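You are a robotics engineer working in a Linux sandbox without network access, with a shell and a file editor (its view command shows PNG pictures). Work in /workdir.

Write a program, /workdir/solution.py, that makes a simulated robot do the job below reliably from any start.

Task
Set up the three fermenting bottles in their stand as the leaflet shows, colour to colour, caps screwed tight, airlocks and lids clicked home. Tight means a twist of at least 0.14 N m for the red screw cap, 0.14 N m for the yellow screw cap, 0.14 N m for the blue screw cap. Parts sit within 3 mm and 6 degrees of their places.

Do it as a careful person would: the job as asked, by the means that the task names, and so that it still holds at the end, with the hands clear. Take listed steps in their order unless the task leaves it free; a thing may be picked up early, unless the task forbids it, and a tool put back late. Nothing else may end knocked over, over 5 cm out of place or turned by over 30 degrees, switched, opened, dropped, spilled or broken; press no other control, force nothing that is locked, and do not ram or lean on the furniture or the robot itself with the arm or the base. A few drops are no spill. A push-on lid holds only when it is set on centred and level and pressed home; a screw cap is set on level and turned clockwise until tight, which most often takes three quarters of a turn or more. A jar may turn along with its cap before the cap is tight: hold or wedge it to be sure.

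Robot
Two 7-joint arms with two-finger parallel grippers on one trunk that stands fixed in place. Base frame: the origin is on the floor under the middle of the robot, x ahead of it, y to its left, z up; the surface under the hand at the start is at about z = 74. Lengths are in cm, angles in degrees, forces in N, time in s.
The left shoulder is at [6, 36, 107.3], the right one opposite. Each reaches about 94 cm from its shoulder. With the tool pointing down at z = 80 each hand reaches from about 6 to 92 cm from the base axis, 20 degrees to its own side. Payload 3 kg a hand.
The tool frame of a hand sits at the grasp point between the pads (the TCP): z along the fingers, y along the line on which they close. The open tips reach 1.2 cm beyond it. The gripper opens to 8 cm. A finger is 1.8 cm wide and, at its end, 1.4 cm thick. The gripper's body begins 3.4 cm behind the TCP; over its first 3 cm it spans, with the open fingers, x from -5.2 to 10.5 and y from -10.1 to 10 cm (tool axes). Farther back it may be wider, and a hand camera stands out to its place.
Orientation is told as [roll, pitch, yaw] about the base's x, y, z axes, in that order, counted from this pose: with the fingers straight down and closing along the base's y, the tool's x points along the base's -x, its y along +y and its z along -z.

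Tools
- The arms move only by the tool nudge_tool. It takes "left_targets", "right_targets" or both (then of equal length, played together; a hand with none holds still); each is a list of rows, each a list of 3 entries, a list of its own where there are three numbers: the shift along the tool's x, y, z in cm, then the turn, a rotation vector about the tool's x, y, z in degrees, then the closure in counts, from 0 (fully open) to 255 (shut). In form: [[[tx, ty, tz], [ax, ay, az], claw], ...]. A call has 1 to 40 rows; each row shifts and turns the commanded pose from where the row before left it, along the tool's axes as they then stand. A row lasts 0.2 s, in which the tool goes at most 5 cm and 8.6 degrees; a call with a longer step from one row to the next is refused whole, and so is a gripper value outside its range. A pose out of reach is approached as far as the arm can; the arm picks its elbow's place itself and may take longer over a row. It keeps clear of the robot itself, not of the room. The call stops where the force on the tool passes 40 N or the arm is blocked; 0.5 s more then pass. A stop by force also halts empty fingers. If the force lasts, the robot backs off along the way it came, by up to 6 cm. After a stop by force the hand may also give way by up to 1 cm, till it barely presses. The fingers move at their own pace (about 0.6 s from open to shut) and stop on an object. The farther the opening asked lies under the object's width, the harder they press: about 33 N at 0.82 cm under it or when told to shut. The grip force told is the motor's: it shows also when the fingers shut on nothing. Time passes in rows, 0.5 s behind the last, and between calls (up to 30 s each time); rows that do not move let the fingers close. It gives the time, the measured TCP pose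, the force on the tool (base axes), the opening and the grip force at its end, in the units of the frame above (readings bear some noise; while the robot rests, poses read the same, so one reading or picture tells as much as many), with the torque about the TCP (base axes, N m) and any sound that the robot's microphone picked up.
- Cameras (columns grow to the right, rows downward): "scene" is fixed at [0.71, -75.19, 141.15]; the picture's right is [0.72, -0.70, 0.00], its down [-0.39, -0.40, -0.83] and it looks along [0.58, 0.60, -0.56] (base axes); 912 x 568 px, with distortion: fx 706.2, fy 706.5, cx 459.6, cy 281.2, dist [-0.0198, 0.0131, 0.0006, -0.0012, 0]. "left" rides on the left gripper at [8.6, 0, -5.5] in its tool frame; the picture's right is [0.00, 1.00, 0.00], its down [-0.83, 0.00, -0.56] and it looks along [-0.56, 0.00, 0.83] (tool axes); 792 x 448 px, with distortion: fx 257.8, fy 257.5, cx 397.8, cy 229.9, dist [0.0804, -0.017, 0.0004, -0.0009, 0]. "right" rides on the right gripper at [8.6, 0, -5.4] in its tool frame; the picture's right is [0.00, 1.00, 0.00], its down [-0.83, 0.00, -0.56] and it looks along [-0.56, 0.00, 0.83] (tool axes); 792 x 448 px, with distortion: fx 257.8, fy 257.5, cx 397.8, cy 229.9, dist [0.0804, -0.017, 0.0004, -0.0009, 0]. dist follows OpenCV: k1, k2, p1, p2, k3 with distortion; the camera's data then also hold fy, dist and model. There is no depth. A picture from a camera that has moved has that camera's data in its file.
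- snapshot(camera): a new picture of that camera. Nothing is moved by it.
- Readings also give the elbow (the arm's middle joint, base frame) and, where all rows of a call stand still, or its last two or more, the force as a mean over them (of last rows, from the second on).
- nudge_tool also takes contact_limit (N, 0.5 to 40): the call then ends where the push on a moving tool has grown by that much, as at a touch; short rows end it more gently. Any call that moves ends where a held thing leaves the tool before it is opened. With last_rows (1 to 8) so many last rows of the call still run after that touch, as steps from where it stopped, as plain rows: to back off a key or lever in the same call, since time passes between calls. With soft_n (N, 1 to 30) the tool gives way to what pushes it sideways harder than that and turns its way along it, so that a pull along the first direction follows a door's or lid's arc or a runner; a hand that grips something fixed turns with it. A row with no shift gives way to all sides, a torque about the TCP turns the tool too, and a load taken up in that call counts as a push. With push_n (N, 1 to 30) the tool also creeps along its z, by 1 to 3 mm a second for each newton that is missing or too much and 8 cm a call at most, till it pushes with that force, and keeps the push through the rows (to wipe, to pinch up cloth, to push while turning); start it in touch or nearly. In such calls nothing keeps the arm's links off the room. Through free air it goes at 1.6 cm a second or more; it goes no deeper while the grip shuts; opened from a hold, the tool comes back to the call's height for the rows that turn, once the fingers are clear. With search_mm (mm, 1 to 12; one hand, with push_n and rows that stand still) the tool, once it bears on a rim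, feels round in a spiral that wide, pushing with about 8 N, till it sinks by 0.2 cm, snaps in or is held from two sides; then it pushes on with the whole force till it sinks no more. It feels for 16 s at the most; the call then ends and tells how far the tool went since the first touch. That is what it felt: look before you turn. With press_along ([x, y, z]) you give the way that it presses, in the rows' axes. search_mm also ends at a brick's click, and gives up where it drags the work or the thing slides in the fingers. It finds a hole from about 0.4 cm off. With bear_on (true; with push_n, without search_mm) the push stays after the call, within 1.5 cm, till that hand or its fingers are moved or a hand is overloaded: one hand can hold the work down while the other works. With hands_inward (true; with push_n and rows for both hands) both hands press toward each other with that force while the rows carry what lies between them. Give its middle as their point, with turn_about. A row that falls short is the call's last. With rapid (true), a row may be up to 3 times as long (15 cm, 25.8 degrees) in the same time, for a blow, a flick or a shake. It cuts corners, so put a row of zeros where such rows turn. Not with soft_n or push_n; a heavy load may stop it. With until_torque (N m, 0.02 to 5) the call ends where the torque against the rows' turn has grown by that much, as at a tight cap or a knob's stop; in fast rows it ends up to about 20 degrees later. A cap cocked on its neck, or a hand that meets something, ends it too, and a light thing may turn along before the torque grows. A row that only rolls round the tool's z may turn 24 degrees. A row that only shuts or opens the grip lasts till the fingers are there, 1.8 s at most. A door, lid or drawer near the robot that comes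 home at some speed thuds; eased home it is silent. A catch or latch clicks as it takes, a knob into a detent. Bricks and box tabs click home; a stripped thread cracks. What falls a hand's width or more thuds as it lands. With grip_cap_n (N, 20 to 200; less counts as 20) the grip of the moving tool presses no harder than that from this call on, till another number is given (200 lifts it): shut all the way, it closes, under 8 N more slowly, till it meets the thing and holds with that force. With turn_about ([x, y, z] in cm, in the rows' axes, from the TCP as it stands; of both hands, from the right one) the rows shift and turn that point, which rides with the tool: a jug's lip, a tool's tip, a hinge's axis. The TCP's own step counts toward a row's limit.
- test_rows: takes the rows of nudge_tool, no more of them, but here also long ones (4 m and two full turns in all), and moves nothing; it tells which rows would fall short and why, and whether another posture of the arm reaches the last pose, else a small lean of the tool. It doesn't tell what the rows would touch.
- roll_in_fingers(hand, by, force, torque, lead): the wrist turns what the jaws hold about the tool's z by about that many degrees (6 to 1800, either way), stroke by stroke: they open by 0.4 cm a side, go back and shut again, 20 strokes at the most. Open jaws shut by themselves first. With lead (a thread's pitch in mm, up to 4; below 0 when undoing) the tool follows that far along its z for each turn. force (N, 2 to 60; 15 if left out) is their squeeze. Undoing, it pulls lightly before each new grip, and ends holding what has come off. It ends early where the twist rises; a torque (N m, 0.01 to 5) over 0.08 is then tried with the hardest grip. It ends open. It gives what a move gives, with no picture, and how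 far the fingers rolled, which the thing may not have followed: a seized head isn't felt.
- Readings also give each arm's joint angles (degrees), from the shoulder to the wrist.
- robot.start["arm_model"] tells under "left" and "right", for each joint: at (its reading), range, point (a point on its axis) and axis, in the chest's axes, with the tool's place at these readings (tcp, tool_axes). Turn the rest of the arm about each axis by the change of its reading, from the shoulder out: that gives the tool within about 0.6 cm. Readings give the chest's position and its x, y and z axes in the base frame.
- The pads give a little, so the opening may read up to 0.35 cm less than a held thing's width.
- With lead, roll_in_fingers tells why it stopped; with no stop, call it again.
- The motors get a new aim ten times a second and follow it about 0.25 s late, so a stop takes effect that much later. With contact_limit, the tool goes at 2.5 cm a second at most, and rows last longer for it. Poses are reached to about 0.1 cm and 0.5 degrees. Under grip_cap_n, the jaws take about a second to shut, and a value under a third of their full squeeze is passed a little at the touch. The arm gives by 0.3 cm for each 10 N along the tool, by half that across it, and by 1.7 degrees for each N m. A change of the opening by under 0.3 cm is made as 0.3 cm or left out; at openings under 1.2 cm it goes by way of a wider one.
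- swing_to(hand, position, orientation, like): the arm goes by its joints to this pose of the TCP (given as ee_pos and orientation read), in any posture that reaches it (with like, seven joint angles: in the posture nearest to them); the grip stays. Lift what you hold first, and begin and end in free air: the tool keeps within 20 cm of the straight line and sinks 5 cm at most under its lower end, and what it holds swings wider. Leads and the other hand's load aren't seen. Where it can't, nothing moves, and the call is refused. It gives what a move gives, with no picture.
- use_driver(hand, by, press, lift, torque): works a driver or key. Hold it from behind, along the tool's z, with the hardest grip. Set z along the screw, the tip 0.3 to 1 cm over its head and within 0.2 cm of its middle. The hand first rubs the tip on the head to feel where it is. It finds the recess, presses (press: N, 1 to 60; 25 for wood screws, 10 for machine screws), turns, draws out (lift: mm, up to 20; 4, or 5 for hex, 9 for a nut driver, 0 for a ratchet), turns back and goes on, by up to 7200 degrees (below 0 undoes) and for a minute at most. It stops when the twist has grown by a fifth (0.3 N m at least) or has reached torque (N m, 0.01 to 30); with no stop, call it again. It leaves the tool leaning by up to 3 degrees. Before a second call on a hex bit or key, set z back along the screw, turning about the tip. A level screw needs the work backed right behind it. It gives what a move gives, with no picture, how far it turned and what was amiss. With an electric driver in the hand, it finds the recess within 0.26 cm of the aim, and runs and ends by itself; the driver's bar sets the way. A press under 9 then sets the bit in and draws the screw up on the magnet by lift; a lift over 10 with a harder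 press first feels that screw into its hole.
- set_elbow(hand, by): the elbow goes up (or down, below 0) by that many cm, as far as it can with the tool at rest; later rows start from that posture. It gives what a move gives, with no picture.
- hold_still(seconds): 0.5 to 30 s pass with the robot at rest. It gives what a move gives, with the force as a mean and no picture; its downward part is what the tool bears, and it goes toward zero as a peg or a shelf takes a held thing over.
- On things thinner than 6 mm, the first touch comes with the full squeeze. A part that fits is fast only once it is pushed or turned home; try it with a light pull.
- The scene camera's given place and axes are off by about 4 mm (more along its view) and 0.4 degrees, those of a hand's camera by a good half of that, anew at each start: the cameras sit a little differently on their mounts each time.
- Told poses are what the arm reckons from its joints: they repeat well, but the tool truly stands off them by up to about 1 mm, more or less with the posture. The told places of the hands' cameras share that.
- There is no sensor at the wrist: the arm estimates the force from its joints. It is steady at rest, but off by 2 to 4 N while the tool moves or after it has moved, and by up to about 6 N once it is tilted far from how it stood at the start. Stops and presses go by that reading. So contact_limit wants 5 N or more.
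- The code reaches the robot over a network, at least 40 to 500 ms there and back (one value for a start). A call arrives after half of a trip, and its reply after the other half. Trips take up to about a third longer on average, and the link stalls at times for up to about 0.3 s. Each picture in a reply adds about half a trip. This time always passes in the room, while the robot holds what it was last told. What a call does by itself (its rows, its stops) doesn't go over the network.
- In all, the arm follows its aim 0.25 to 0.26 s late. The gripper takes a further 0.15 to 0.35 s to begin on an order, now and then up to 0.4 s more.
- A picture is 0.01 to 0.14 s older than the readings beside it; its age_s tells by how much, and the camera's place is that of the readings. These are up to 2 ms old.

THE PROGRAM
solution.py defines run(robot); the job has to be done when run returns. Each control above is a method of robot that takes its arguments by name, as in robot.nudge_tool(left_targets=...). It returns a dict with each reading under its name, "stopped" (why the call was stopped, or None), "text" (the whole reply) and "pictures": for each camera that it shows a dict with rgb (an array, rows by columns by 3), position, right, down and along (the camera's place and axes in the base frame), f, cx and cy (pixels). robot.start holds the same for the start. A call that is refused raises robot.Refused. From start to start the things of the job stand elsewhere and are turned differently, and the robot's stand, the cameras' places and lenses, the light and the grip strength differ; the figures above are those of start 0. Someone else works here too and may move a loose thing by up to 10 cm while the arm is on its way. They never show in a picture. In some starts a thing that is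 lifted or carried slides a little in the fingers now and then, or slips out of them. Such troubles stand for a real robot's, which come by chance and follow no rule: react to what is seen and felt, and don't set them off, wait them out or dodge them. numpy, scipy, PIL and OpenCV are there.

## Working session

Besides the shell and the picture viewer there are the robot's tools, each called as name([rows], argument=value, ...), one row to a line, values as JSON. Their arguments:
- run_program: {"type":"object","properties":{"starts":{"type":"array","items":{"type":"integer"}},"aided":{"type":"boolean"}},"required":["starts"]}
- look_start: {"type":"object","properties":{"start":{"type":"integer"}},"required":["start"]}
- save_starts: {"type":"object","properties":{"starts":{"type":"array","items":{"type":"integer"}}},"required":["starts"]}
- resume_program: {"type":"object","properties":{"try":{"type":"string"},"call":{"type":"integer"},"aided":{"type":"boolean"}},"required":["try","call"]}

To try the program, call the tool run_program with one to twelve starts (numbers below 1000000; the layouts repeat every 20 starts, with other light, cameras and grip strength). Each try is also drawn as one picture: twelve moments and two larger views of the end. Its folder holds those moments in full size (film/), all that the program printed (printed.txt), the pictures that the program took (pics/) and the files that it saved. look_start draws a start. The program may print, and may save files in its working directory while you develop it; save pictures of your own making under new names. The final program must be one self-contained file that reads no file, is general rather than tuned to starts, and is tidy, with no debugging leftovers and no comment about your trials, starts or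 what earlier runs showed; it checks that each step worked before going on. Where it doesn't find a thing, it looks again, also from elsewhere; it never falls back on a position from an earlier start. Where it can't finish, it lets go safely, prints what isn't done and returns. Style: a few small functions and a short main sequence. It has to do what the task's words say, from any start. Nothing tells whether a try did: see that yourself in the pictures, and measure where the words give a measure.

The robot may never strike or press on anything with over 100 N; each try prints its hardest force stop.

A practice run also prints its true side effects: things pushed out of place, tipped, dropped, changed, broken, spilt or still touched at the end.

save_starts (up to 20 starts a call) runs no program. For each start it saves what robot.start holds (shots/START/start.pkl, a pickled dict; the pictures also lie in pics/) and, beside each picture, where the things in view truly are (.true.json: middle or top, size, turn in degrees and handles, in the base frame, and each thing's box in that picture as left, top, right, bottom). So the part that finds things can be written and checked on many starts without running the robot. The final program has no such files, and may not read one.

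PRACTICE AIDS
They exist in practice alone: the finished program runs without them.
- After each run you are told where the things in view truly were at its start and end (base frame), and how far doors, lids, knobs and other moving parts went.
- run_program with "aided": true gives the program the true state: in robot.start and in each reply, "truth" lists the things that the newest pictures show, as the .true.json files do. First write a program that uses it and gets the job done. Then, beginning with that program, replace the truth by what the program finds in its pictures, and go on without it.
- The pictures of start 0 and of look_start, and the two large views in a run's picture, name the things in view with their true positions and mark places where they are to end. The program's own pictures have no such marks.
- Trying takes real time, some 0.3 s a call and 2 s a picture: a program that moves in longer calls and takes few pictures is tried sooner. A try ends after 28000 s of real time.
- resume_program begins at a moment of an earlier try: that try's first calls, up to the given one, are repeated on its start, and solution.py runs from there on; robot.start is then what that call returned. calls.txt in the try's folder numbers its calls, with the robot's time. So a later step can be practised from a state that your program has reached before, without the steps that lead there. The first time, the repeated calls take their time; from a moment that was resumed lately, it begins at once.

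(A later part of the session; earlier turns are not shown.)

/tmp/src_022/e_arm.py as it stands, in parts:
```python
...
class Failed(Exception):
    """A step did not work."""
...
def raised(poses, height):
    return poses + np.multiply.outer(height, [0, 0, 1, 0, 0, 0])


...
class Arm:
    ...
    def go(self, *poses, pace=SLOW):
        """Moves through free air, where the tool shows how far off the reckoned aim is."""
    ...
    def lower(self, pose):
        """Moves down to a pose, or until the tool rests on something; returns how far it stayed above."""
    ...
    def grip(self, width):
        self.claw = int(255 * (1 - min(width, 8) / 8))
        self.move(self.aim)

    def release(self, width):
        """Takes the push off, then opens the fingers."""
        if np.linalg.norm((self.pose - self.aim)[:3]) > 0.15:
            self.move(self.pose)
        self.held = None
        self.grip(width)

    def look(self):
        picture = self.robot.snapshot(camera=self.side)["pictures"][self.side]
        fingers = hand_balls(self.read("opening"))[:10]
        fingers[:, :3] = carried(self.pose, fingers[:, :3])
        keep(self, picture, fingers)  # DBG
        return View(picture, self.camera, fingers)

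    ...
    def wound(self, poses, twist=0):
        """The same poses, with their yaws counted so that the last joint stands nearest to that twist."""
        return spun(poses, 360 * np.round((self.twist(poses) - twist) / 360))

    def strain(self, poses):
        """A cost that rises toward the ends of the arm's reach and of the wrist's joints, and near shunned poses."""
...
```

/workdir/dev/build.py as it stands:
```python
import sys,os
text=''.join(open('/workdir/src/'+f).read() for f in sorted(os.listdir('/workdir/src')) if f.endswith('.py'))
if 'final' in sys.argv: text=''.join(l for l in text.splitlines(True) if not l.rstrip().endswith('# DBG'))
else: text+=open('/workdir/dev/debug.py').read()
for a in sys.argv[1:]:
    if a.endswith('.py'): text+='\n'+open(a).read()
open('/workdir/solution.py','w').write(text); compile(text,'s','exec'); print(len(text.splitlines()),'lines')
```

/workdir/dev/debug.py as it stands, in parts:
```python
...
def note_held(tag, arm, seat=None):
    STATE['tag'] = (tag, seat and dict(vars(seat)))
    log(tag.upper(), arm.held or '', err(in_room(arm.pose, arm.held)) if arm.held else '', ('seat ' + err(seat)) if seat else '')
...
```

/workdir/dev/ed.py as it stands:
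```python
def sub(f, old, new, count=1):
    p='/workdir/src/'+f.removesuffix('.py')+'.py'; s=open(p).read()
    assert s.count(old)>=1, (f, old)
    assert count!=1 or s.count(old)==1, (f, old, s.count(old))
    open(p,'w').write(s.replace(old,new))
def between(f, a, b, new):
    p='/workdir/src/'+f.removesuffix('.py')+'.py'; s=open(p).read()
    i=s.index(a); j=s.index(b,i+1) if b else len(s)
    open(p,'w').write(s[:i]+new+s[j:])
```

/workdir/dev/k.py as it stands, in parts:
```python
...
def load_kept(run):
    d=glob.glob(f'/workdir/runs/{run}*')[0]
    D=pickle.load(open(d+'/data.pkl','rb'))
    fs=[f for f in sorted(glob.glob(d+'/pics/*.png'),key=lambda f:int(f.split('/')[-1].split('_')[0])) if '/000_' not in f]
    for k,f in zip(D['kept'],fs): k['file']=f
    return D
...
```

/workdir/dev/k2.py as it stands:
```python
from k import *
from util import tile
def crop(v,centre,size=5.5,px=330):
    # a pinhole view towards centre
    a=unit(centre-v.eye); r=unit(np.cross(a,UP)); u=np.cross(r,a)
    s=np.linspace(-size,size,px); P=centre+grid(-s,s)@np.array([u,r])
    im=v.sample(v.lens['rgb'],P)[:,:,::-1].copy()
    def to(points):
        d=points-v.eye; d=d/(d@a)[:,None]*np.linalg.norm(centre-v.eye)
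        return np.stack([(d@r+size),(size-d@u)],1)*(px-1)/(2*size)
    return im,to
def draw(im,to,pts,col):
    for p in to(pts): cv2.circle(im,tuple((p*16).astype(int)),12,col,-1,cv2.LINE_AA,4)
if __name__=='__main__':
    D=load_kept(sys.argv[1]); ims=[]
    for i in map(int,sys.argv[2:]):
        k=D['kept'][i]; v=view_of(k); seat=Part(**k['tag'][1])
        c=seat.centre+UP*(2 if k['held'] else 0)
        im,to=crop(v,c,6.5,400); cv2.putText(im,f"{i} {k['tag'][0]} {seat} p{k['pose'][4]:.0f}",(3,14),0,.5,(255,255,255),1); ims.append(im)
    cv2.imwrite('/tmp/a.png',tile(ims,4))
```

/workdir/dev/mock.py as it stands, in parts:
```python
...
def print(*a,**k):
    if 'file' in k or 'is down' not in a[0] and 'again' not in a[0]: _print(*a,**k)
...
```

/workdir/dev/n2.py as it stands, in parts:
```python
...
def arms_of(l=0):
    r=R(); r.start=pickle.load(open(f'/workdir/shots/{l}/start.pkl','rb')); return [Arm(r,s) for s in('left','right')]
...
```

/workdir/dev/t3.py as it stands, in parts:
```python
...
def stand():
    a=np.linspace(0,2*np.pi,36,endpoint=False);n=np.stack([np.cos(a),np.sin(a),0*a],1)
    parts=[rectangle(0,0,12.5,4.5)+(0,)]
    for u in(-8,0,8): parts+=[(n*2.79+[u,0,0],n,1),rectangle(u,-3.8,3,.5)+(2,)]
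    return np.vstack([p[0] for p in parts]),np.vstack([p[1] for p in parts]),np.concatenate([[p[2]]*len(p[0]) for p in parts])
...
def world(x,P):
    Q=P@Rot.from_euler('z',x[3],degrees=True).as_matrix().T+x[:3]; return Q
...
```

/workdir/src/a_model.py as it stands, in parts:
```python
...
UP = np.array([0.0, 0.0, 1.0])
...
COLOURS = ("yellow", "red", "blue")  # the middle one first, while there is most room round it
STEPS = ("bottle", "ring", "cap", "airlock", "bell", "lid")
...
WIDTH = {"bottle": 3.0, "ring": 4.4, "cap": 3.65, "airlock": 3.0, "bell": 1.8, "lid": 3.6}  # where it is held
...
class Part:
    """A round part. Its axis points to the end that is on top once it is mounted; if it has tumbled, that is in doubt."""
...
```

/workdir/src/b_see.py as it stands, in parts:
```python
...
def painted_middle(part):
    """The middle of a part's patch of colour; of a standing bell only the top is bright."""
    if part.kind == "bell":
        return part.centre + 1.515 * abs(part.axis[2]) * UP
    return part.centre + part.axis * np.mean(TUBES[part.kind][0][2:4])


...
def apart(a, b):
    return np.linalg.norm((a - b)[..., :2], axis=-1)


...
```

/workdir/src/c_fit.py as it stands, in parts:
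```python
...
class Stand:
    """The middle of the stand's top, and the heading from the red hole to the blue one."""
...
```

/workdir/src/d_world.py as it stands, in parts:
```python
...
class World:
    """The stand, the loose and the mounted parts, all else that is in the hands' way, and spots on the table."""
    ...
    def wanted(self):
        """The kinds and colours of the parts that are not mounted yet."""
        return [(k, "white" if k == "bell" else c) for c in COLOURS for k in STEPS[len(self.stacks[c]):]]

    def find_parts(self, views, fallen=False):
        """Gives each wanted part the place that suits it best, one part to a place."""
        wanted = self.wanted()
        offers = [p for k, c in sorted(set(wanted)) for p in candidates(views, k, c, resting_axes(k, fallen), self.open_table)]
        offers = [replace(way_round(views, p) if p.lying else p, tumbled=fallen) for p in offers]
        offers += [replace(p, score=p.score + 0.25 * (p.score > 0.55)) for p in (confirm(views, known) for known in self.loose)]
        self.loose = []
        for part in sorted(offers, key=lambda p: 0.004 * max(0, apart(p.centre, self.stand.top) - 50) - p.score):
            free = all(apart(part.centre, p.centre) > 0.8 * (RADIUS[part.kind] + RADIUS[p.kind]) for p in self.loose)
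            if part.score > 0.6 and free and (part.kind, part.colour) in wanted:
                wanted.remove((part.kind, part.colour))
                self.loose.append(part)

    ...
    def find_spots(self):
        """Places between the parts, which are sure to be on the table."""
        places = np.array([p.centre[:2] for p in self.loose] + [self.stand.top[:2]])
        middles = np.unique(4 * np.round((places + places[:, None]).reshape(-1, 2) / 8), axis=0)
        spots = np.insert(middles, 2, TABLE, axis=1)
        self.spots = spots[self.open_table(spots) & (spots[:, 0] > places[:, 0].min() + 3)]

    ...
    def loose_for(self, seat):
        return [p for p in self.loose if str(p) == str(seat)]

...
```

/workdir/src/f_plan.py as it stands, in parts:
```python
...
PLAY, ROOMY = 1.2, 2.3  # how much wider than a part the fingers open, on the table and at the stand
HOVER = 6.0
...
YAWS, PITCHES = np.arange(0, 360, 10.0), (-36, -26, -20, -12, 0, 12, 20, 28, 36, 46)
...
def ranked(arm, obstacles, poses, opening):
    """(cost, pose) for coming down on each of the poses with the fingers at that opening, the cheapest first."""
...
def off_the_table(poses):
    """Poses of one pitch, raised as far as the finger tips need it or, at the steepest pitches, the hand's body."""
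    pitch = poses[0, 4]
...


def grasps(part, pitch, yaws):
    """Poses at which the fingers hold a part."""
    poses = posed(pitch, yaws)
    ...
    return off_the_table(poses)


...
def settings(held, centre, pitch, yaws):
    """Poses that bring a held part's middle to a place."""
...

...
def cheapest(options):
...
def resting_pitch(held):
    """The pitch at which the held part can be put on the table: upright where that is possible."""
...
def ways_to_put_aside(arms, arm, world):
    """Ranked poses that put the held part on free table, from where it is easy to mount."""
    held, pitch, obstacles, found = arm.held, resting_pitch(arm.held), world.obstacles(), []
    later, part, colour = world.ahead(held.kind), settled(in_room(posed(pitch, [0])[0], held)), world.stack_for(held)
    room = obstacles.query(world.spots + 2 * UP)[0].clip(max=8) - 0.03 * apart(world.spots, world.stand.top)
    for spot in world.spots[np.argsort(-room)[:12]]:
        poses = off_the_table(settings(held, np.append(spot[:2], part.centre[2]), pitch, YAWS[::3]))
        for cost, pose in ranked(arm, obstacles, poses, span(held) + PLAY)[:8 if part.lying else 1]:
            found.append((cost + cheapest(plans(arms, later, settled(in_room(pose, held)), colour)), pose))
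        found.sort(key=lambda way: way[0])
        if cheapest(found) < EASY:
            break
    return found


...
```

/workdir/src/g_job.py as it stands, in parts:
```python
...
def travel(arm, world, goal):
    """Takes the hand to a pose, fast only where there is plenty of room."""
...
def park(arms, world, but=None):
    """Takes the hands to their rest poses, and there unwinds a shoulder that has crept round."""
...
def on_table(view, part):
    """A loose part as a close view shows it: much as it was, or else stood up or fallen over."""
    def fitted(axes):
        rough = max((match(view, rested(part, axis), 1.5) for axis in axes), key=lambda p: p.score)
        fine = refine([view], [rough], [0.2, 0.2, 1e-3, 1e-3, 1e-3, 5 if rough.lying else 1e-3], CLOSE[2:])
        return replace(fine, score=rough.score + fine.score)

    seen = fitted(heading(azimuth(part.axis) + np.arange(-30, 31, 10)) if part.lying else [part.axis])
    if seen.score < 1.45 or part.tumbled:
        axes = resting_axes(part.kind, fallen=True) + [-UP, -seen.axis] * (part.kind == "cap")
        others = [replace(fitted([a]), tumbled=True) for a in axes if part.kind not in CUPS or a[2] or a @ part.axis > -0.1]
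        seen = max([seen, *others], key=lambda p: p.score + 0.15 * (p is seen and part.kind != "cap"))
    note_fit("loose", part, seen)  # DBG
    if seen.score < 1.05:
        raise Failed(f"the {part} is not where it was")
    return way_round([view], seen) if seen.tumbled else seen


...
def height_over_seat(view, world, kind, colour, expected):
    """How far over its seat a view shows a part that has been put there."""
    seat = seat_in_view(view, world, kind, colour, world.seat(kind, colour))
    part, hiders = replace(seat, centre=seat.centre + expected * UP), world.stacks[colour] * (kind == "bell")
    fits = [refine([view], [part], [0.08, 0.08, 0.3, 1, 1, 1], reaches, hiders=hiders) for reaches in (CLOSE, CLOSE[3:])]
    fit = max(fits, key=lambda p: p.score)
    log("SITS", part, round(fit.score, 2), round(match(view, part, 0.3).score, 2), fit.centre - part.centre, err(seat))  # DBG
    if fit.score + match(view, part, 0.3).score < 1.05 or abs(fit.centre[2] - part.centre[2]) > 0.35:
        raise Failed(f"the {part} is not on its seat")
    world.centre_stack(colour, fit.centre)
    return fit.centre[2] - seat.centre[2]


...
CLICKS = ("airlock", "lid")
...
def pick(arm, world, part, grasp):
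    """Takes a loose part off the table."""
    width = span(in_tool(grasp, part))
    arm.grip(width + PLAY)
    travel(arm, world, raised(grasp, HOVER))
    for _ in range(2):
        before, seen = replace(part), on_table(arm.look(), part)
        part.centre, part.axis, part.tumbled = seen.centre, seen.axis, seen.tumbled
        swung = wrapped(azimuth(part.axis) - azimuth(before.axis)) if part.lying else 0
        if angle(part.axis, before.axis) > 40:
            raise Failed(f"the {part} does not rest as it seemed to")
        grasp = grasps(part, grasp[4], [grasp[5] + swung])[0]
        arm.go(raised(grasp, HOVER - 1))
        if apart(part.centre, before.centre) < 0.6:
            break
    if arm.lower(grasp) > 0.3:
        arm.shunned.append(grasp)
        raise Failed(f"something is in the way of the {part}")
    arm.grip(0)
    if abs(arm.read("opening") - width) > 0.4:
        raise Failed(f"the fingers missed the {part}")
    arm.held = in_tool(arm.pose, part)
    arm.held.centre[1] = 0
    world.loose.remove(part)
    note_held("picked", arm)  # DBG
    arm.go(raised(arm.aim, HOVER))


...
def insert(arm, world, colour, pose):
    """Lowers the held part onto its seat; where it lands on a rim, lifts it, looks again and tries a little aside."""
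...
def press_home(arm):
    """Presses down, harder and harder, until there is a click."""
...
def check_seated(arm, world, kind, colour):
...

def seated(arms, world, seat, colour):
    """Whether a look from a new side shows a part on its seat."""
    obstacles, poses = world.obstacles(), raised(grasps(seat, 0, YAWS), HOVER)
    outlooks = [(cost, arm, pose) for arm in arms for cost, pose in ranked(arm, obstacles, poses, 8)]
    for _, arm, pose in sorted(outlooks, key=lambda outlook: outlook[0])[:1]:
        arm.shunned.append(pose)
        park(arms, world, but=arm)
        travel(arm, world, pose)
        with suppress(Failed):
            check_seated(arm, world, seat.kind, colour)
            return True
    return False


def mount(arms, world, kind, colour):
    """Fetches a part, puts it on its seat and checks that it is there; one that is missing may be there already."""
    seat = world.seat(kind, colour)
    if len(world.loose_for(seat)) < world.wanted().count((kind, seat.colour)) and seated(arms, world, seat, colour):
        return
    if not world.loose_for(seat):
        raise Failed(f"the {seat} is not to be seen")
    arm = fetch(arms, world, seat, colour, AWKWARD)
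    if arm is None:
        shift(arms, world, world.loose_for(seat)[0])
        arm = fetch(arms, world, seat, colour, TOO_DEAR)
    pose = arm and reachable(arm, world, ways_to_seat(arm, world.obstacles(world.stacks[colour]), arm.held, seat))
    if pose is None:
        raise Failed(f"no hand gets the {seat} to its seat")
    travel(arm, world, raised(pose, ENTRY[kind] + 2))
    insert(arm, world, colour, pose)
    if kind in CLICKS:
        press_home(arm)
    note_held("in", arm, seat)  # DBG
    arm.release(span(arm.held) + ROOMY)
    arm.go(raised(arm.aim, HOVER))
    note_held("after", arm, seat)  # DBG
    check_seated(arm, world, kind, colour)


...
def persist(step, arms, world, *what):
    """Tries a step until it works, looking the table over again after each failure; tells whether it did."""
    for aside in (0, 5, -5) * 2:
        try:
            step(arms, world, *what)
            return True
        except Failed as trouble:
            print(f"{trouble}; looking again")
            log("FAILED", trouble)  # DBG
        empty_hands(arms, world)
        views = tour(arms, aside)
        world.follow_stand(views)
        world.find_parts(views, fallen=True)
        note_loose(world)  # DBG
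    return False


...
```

View /tmp/a.png

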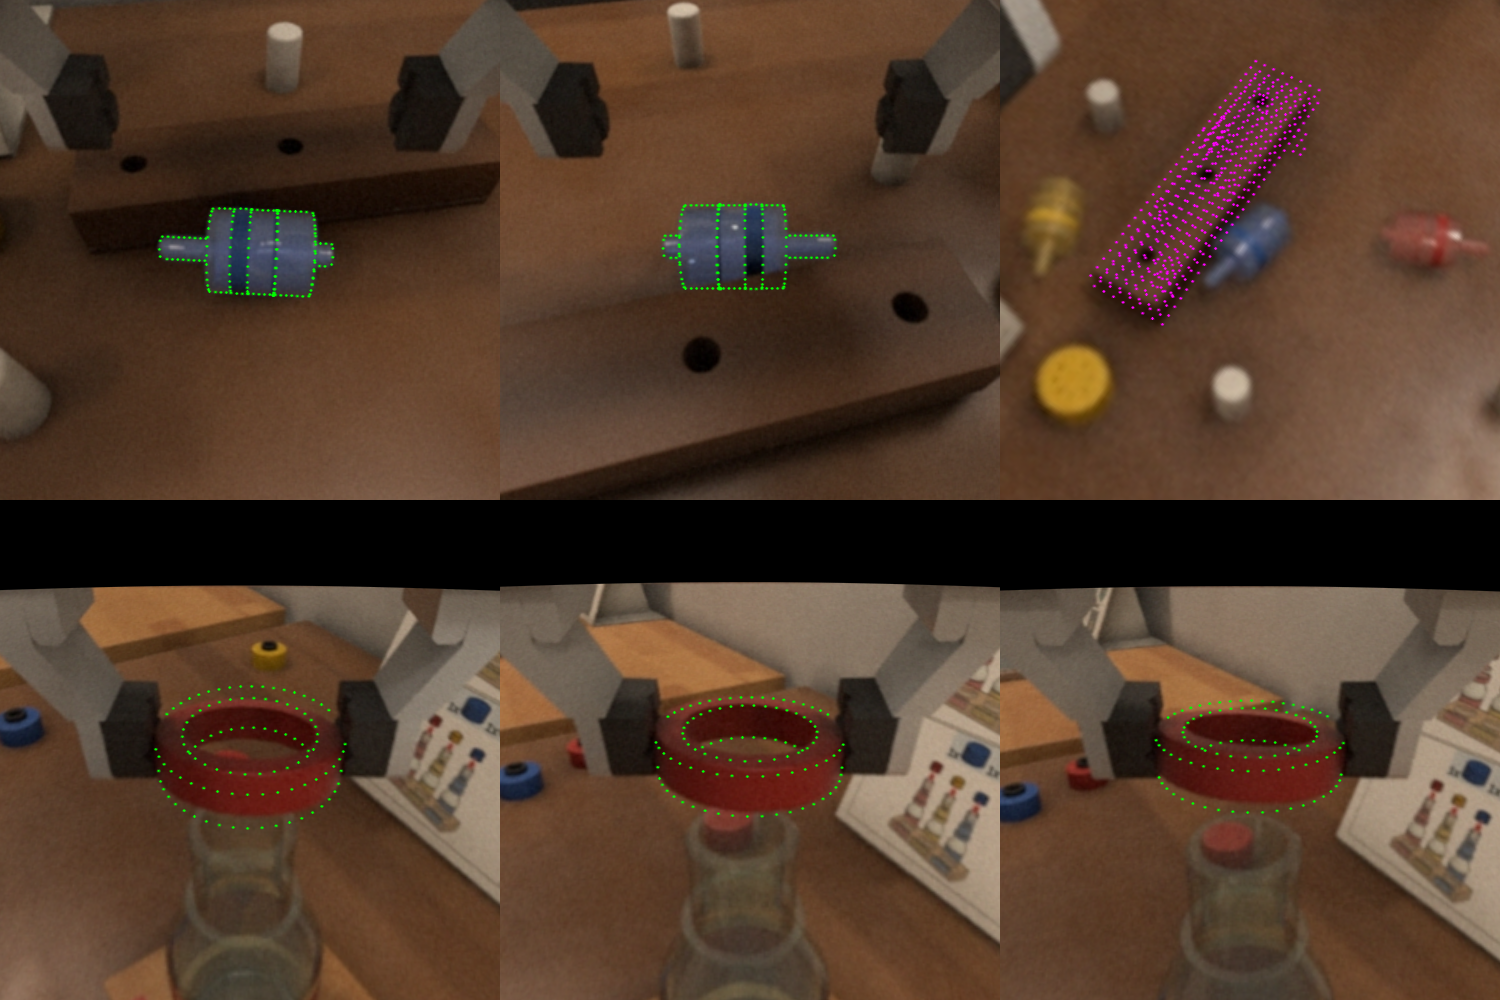

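```bash
cd /workdir/dev; export OMP_NUM_THREADS=1; python - <<'E'
from ed import *
sub('g_job','''    if seen.score < 1.05:
        raise Failed(f"the {part} is not where it was")
    return way_round''','''    return way_round''')
sub('g_job','''    travel(arm, world, raised(grasp, HOVER))
    for _ in range(2):
        before, seen = replace(part), on_table(arm.look(), part)
''','''    travel(arm, world, raised(grasp, HOVER))
    arm.shunned.append(grasp)  # until it has worked
    for _ in range(2):
        before, seen = replace(part), on_table(arm.look(), part)
        if seen.score < 1.05:
            world.loose.remove(part)
            raise Failed(f"the {part} is not where it was")
''')
sub('g_job','''        arm.shunned.append(grasp)
        raise Failed(f"something is in the way of the {part}")''','''        raise Failed(f"something is in the way of the {part}")''')
sub('g_job','''    world.loose.remove(part)
    note_held("picked", arm)''','''    arm.shunned.pop()
    world.loose.remove(part)
    note_held("picked", arm)''')
sub('g_job','''< 1.05 or abs(fit.centre[2] - part.centre[2]) > 0.35:''','''< 1 or abs(fit.centre[2] - part.centre[2]) > 0.9:''')
between('g_job','def seated','    if not world.loose_for(seat):','''def press_again(arm, part, yaw):
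    """Presses a mounted part down, which may be home already and then gives no click."""
    arm.grip(WIDTH[part.kind] + ROOMY)
    arm.lower(grasps(part, 0, [yaw])[0])
    arm.grip(0)
    arm.heard = ""
    with suppress(Failed):
        press_home(arm)
    arm.release(WIDTH[part.kind] + ROOMY)
    arm.go(raised(arm.aim, HOVER))


def seated(arms, world, seat, colour):
    """Whether a look from a new side shows a part on its seat."""
    obstacles, poses = world.obstacles(world.stacks[colour]), grasps(seat, 0, YAWS)
    outlooks = [(cost, arm, pose) for arm in arms for cost, pose in ranked(arm, obstacles, poses, WIDTH[seat.kind] + ROOMY)]
    for _, arm, pose in sorted(outlooks, key=lambda outlook: outlook[0])[:1]:
        arm.shunned.append(pose)
        park(arms, world, but=arm)
        travel(arm, world, raised(pose, HOVER))
        with suppress(Failed):
            check_seated(arm, world, seat.kind, colour)
    found = len(world.stacks[colour]) > STEPS.index(seat.kind)
    if found and seat.kind in CLICKS:
        press_again(arm, world.stacks[colour][-1], pose[5])
    return found


def mount(arms, world, kind, colour):
    """Fetches a part, puts it on its seat and checks that it is there; one that has gone astray may be there already."""
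    seat = world.seat(kind, colour)
    astray = sum(not p.tumbled for p in world.loose_for(seat)) < world.wanted().count((kind, seat.colour))
    if len(world.stacks[colour]) > STEPS.index(kind) or astray and seated(arms, world, seat, colour):
        return
''')
sub('f_plan','''    room = obstacles.query(world.spots + 2 * UP)[0].clip(max=8) - 0.03 * apart(world.spots, world.stand.top)
    for spot in world.spots[np.argsort(-room)[:12]]:
        poses = off_the_table(settings(held, np.append(spot[:2], part.centre[2]), pitch, YAWS[::3]))
        for cost, pose in''','''    room = obstacles.query(world.spots + 2 * UP)[0].clip(max=8) - 0.03 * apart(world.spots, world.stand.top)
    choices = np.array([off_the_table(settings(held, np.append(s[:2], part.centre[2]), pitch, YAWS[::3])) for s in world.spots])
    for poses in choices[np.argsort(np.median(arm.strain(arm.wound(choices)), 1) - room)[:12]]:
        for cost, pose in''')
sub('d_world','''all(apart(part.centre, p.centre) > 0.8 *''','''all(apart(painted_middle(part), painted_middle(p)) > 0.8 *''')
E
python - <<'E'
from n2 import *
D=load_kept('028_start138'); W=D['world']; w=World(Stand(*W['stand']),W['leaflet'],W['wall'],W['clutter'])
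w.loose=[Part(*p) for p in W['loose']]; w.find_spots()
for c,n in zip(COLOURS,(4,3,3)):
    for k in STEPS[:n]: w.stacks[c].append(w.seat(k,c))
w.loose=[p for p in w.loose if p.kind in('lid','bell') or str(p)=='blue airlock']
arms=arms_of(); arm=arms[1]; arm.held=Part(**D['kept'][59]['held'])
print(ways_to_put_aside(arms,arm,w)[:3], resting_pitch(arm.held))
E
cp /tmp/o1 /tmp/o1_old; (python mock.py 0 1 2 3 4 5 6 7 8 9 > /tmp/o1 & python mock.py 10 11 12 13 14 15 16 17 18 19 > /tmp/o2; wait); cat /tmp/o1 /tmp/o2
```

```text
[(np.float64(3.3031169442146497), array([ 48.38,  24.66,  75.4 ,   0.  ,   0.1 , 240.  ])), (np.float64(4.135010050622201), array([ 63.62, -12.66,  75.4 ,   0.  ,   0.1 ,  60.  ])), (np.float64(4.374687814275783), array([48.  , 23.24, 75.4 ,  0.  ,  0.1 , 90.  ]))] 0.1004661433145344
0 time 1086 calls 459 tests 117 pics 63 cpu 44 SHIFT yellow ring [87. 23.] p46 2.7; SHIFT yellow airlock [ 57. -32.] p20 0.5; SHIFT red airlock [ 60. -55.] p12 0.3; blue airlock [ 85. -45.] p20 3.47;
1 time 1052 calls 458 tests 113 pics 63 cpu 40 SHIFT blue ring [68. 10.] p0 0.5; yellow airlock [ 54. -16.] p20 3.27; SHIFT red airlock [ 65. -15.] p0 1.9; SHIFT blue airlock [ 72. -43.] p12 0.6;
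2 time 1014 calls 437 tests 110 pics 61 cpu 33 SHIFT red airlock [ 75. -24.] p-12 2.3;
3 time 1010 calls 441 tests 109 pics 62 cpu 27 SHIFT red airlock [ 82. -52.] p12 0.6; SHIFT blue airlock [ 58. -33.] p20 0.4;
4 time 1014 calls 439 tests 109 pics 62 cpu 29 yellow airlock [ 72. -37.] p12 2.93; SHIFT red airlock [ 67. -50.] p28 0.5; SHIFT blue airlock [ 76. -30.] p0 0.4;
5 time 1038 calls 433 tests 107 pics 61 cpu 25 SHIFT blue airlock [ 54. -31.] p12 1.7;
6 time 953 calls 427 tests 104 pics 61 cpu 22 red airlock [ 79. -52.] p12 3.43; SHIFT blue airlock [ 63. -40.] p12 0.7;
7 time 1128 calls 470 tests 118 pics 64 cpu 51 SHIFT yellow airlock [ 67. -21.] p0 0.8; SHIFT yellow airlock [ 60. -40.] p20 0.6; SHIFT red airlock [ 67. -34.] p0 1.6; SHIFT blue airlock [ 75. -45.] p0 2.2;
8 time 1101 calls 460 tests 116 pics 63 cpu 41 SHIFT blue lid [ 71. -21.] p0 0.5; SHIFT red airlock [ 63. -60.] p36 1.1; SHIFT blue airlock [ 87. -48.] p-12 1.9;
9 time 1012 calls 433 tests 109 pics 61 cpu 17 yellow ring [71. -5.] p20 3.42; SHIFT red airlock [ 82. -41.] p0 0.4;
10 time 929 calls 417 tests 99 pics 60 cpu 21 
11 time 1067 calls 448 tests 112 pics 62 cpu 48 SHIFT yellow airlock [ 52. -32.] p20 2.2; SHIFT red airlock [ 53. -39.] p20 0.6; blue airlock [ 82. -39.] p28 2.85;
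12 time 1009 calls 433 tests 107 pics 61 cpu 29 SHIFT red airlock [ 80. -41.] p0 0.5;
13 time 1027 calls 440 tests 109 pics 62 cpu 41 blue cap [76. 22.] p46 3.2; SHIFT red airlock [ 58. -43.] p46 6.2; SHIFT blue airlock [ 72. -33.] p-12 1.5;
14 time 1012 calls 445 tests 111 pics 63 cpu 54 SHIFT yellow airlock [ 55. -37.] p12 1.0; SHIFT red airlock [ 50. -44.] p20 0.5; SHIFT blue airlock [ 61. -29.] p20 0.9;
15 time 1074 calls 457 tests 113 pics 63 cpu 28 SHIFT red lid [ 68. -12.] p0 0.9; yellow airlock [ 74. -38.] p28 3.42; SHIFT red airlock [ 55. -48.] p20 0.6; SHIFT blue airlock [ 64. -42.] p0 7.1; yellow lid [ 68. -31.] p-20 3.1;
16 time 1068 calls 445 tests 113 pics 62 cpu 27 SHIFT yellow ring [67.  4.] p0 0.6; SHIFT red airlock [ 75. -25.] p0 1.8;
17 time 1179 calls 478 tests 124 pics 64 cpu 46 SHIFT yellow ring [ 56. -27.] p12 2.3; SHIFT yellow airlock [ 67. -67.] p12 0.2; SHIFT red airlock [ 48. -42.] p20 1.1; SHIFT blue airlock [ 64. -48.] p-12 5.6;
18 time 1021 calls 431 tests 107 pics 61 cpu 27 SHIFT red airlock [ 76. -29.] p0 1.1;
19 time 1011 calls 425 tests 108 pics 60 cpu 21 yellow airlock [ 53. -38.] p28 3.42;
```

```bash
cd /workdir/dev; export OMP_NUM_THREADS=1; python - <<'E'
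from n2 import *
D=load_kept('028_start138'); W=D['world']; w=World(Stand(*W['stand']),W['leaflet'],W['wall'],W['clutter'])
w.loose=[Part(*p) for p in W['loose']]; w.find_spots()
for c,n in zip(COLOURS,(4,3,3)):
    for k in STEPS[:n]: w.stacks[c].append(w.seat(k,c))
w.loose=[p for p in w.loose if p.kind in('lid','bell') or str(p)=='blue airlock']
arms=arms_of(); arm=arms[1]; arm.held=held=Part(**D['kept'][59]['held'])
obstacles=w.obstacles(); room = obstacles.query(w.spots + 2 * UP)[0].clip(max=8) - 0.03 * apart(w.spots, w.stand.top)
choices = np.array([off_the_table(settings(held, np.append(s[:2], 75.5), 0, YAWS[::3])) for s in w.spots])
st=arm.strain(arm.wound(choices)); spots=w.spots
for i in np.argsort(np.median(st,1)-room)[:30]:
    w.spots=spots[i:i+1]; print(spots[i,:2],round(room[i],1),round(np.median(st[i]),1),round(st[i].min(),1),round(cheapest(ways_to_put_aside(arms,arm,w)),1))
E
```

```text
[48. 24.] 6.2 0.3 0.3 3.3
[ 64. -12.] 5.7 0.6 0.5 4.1
[ 76. -28.] 4.6 0.1 0.1 6.4
[68.  4.] 4.6 0.1 0.1 9.0
[68.  0.] 4.5 0.1 0.1 9.0
[68.  8.] 4.5 0.2 0.1 9.0
[68. -4.] 4.5 0.2 0.1 14.4
[56. 24.] 5.5 1.2 0.7 4.7
[ 76. -36.] 4.4 0.1 0.1 5.5
[ 68. -16.] 4.2 0.4 0.3 7.5
[64.  8.] 3.8 0.1 0.1 9.0
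[64. 12.] 3.8 0.2 0.1 9.0
[64.  4.] 3.6 0.1 0.1 9.0
[64. -0.] 3.5 0.2 0.2 13.9
[ 60. -24.] 5.1 1.9 1.6 4.2
[64. 16.] 3.9 0.9 0.5 10.2
[64. -4.] 3.3 0.3 0.3 9.6
[64. -8.] 3.3 0.4 0.4 10.7
[ 60. -20.] 4.4 1.7 1.4 4.8
[48. 20.] 3.0 0.2 0.2 6.2
[ 64. -48.] 3.7 1.0 0.9 7.2
[ 60. -28.] 4.8 2.1 1.8 5.6
[ 60. -12.] 3.4 1.1 0.9 3.6
[48. 12.] 2.6 0.5 0.4 8.1
[48. 16.] 2.4 0.3 0.3 8.4
[48.  8.] 2.8 0.8 0.7 6.6
[ 60. -36.] 4.4 2.4 2.0 7.9
[ 64. -20.] 2.8 0.9 0.7 3.7
[ 60. -32.] 4.0 2.3 1.9 8.4
[48.  4.] 3.0 1.3 1.1 11.4
```

```bash
cd /workdir; python - <<'E'
import sys; sys.path.insert(0,'dev')
from ed import *
sub('g_job','(0, 5, -5) * 2','(0, 5, -5) * 3')
E
python dev/build.py
```

```text
1535 lines
```

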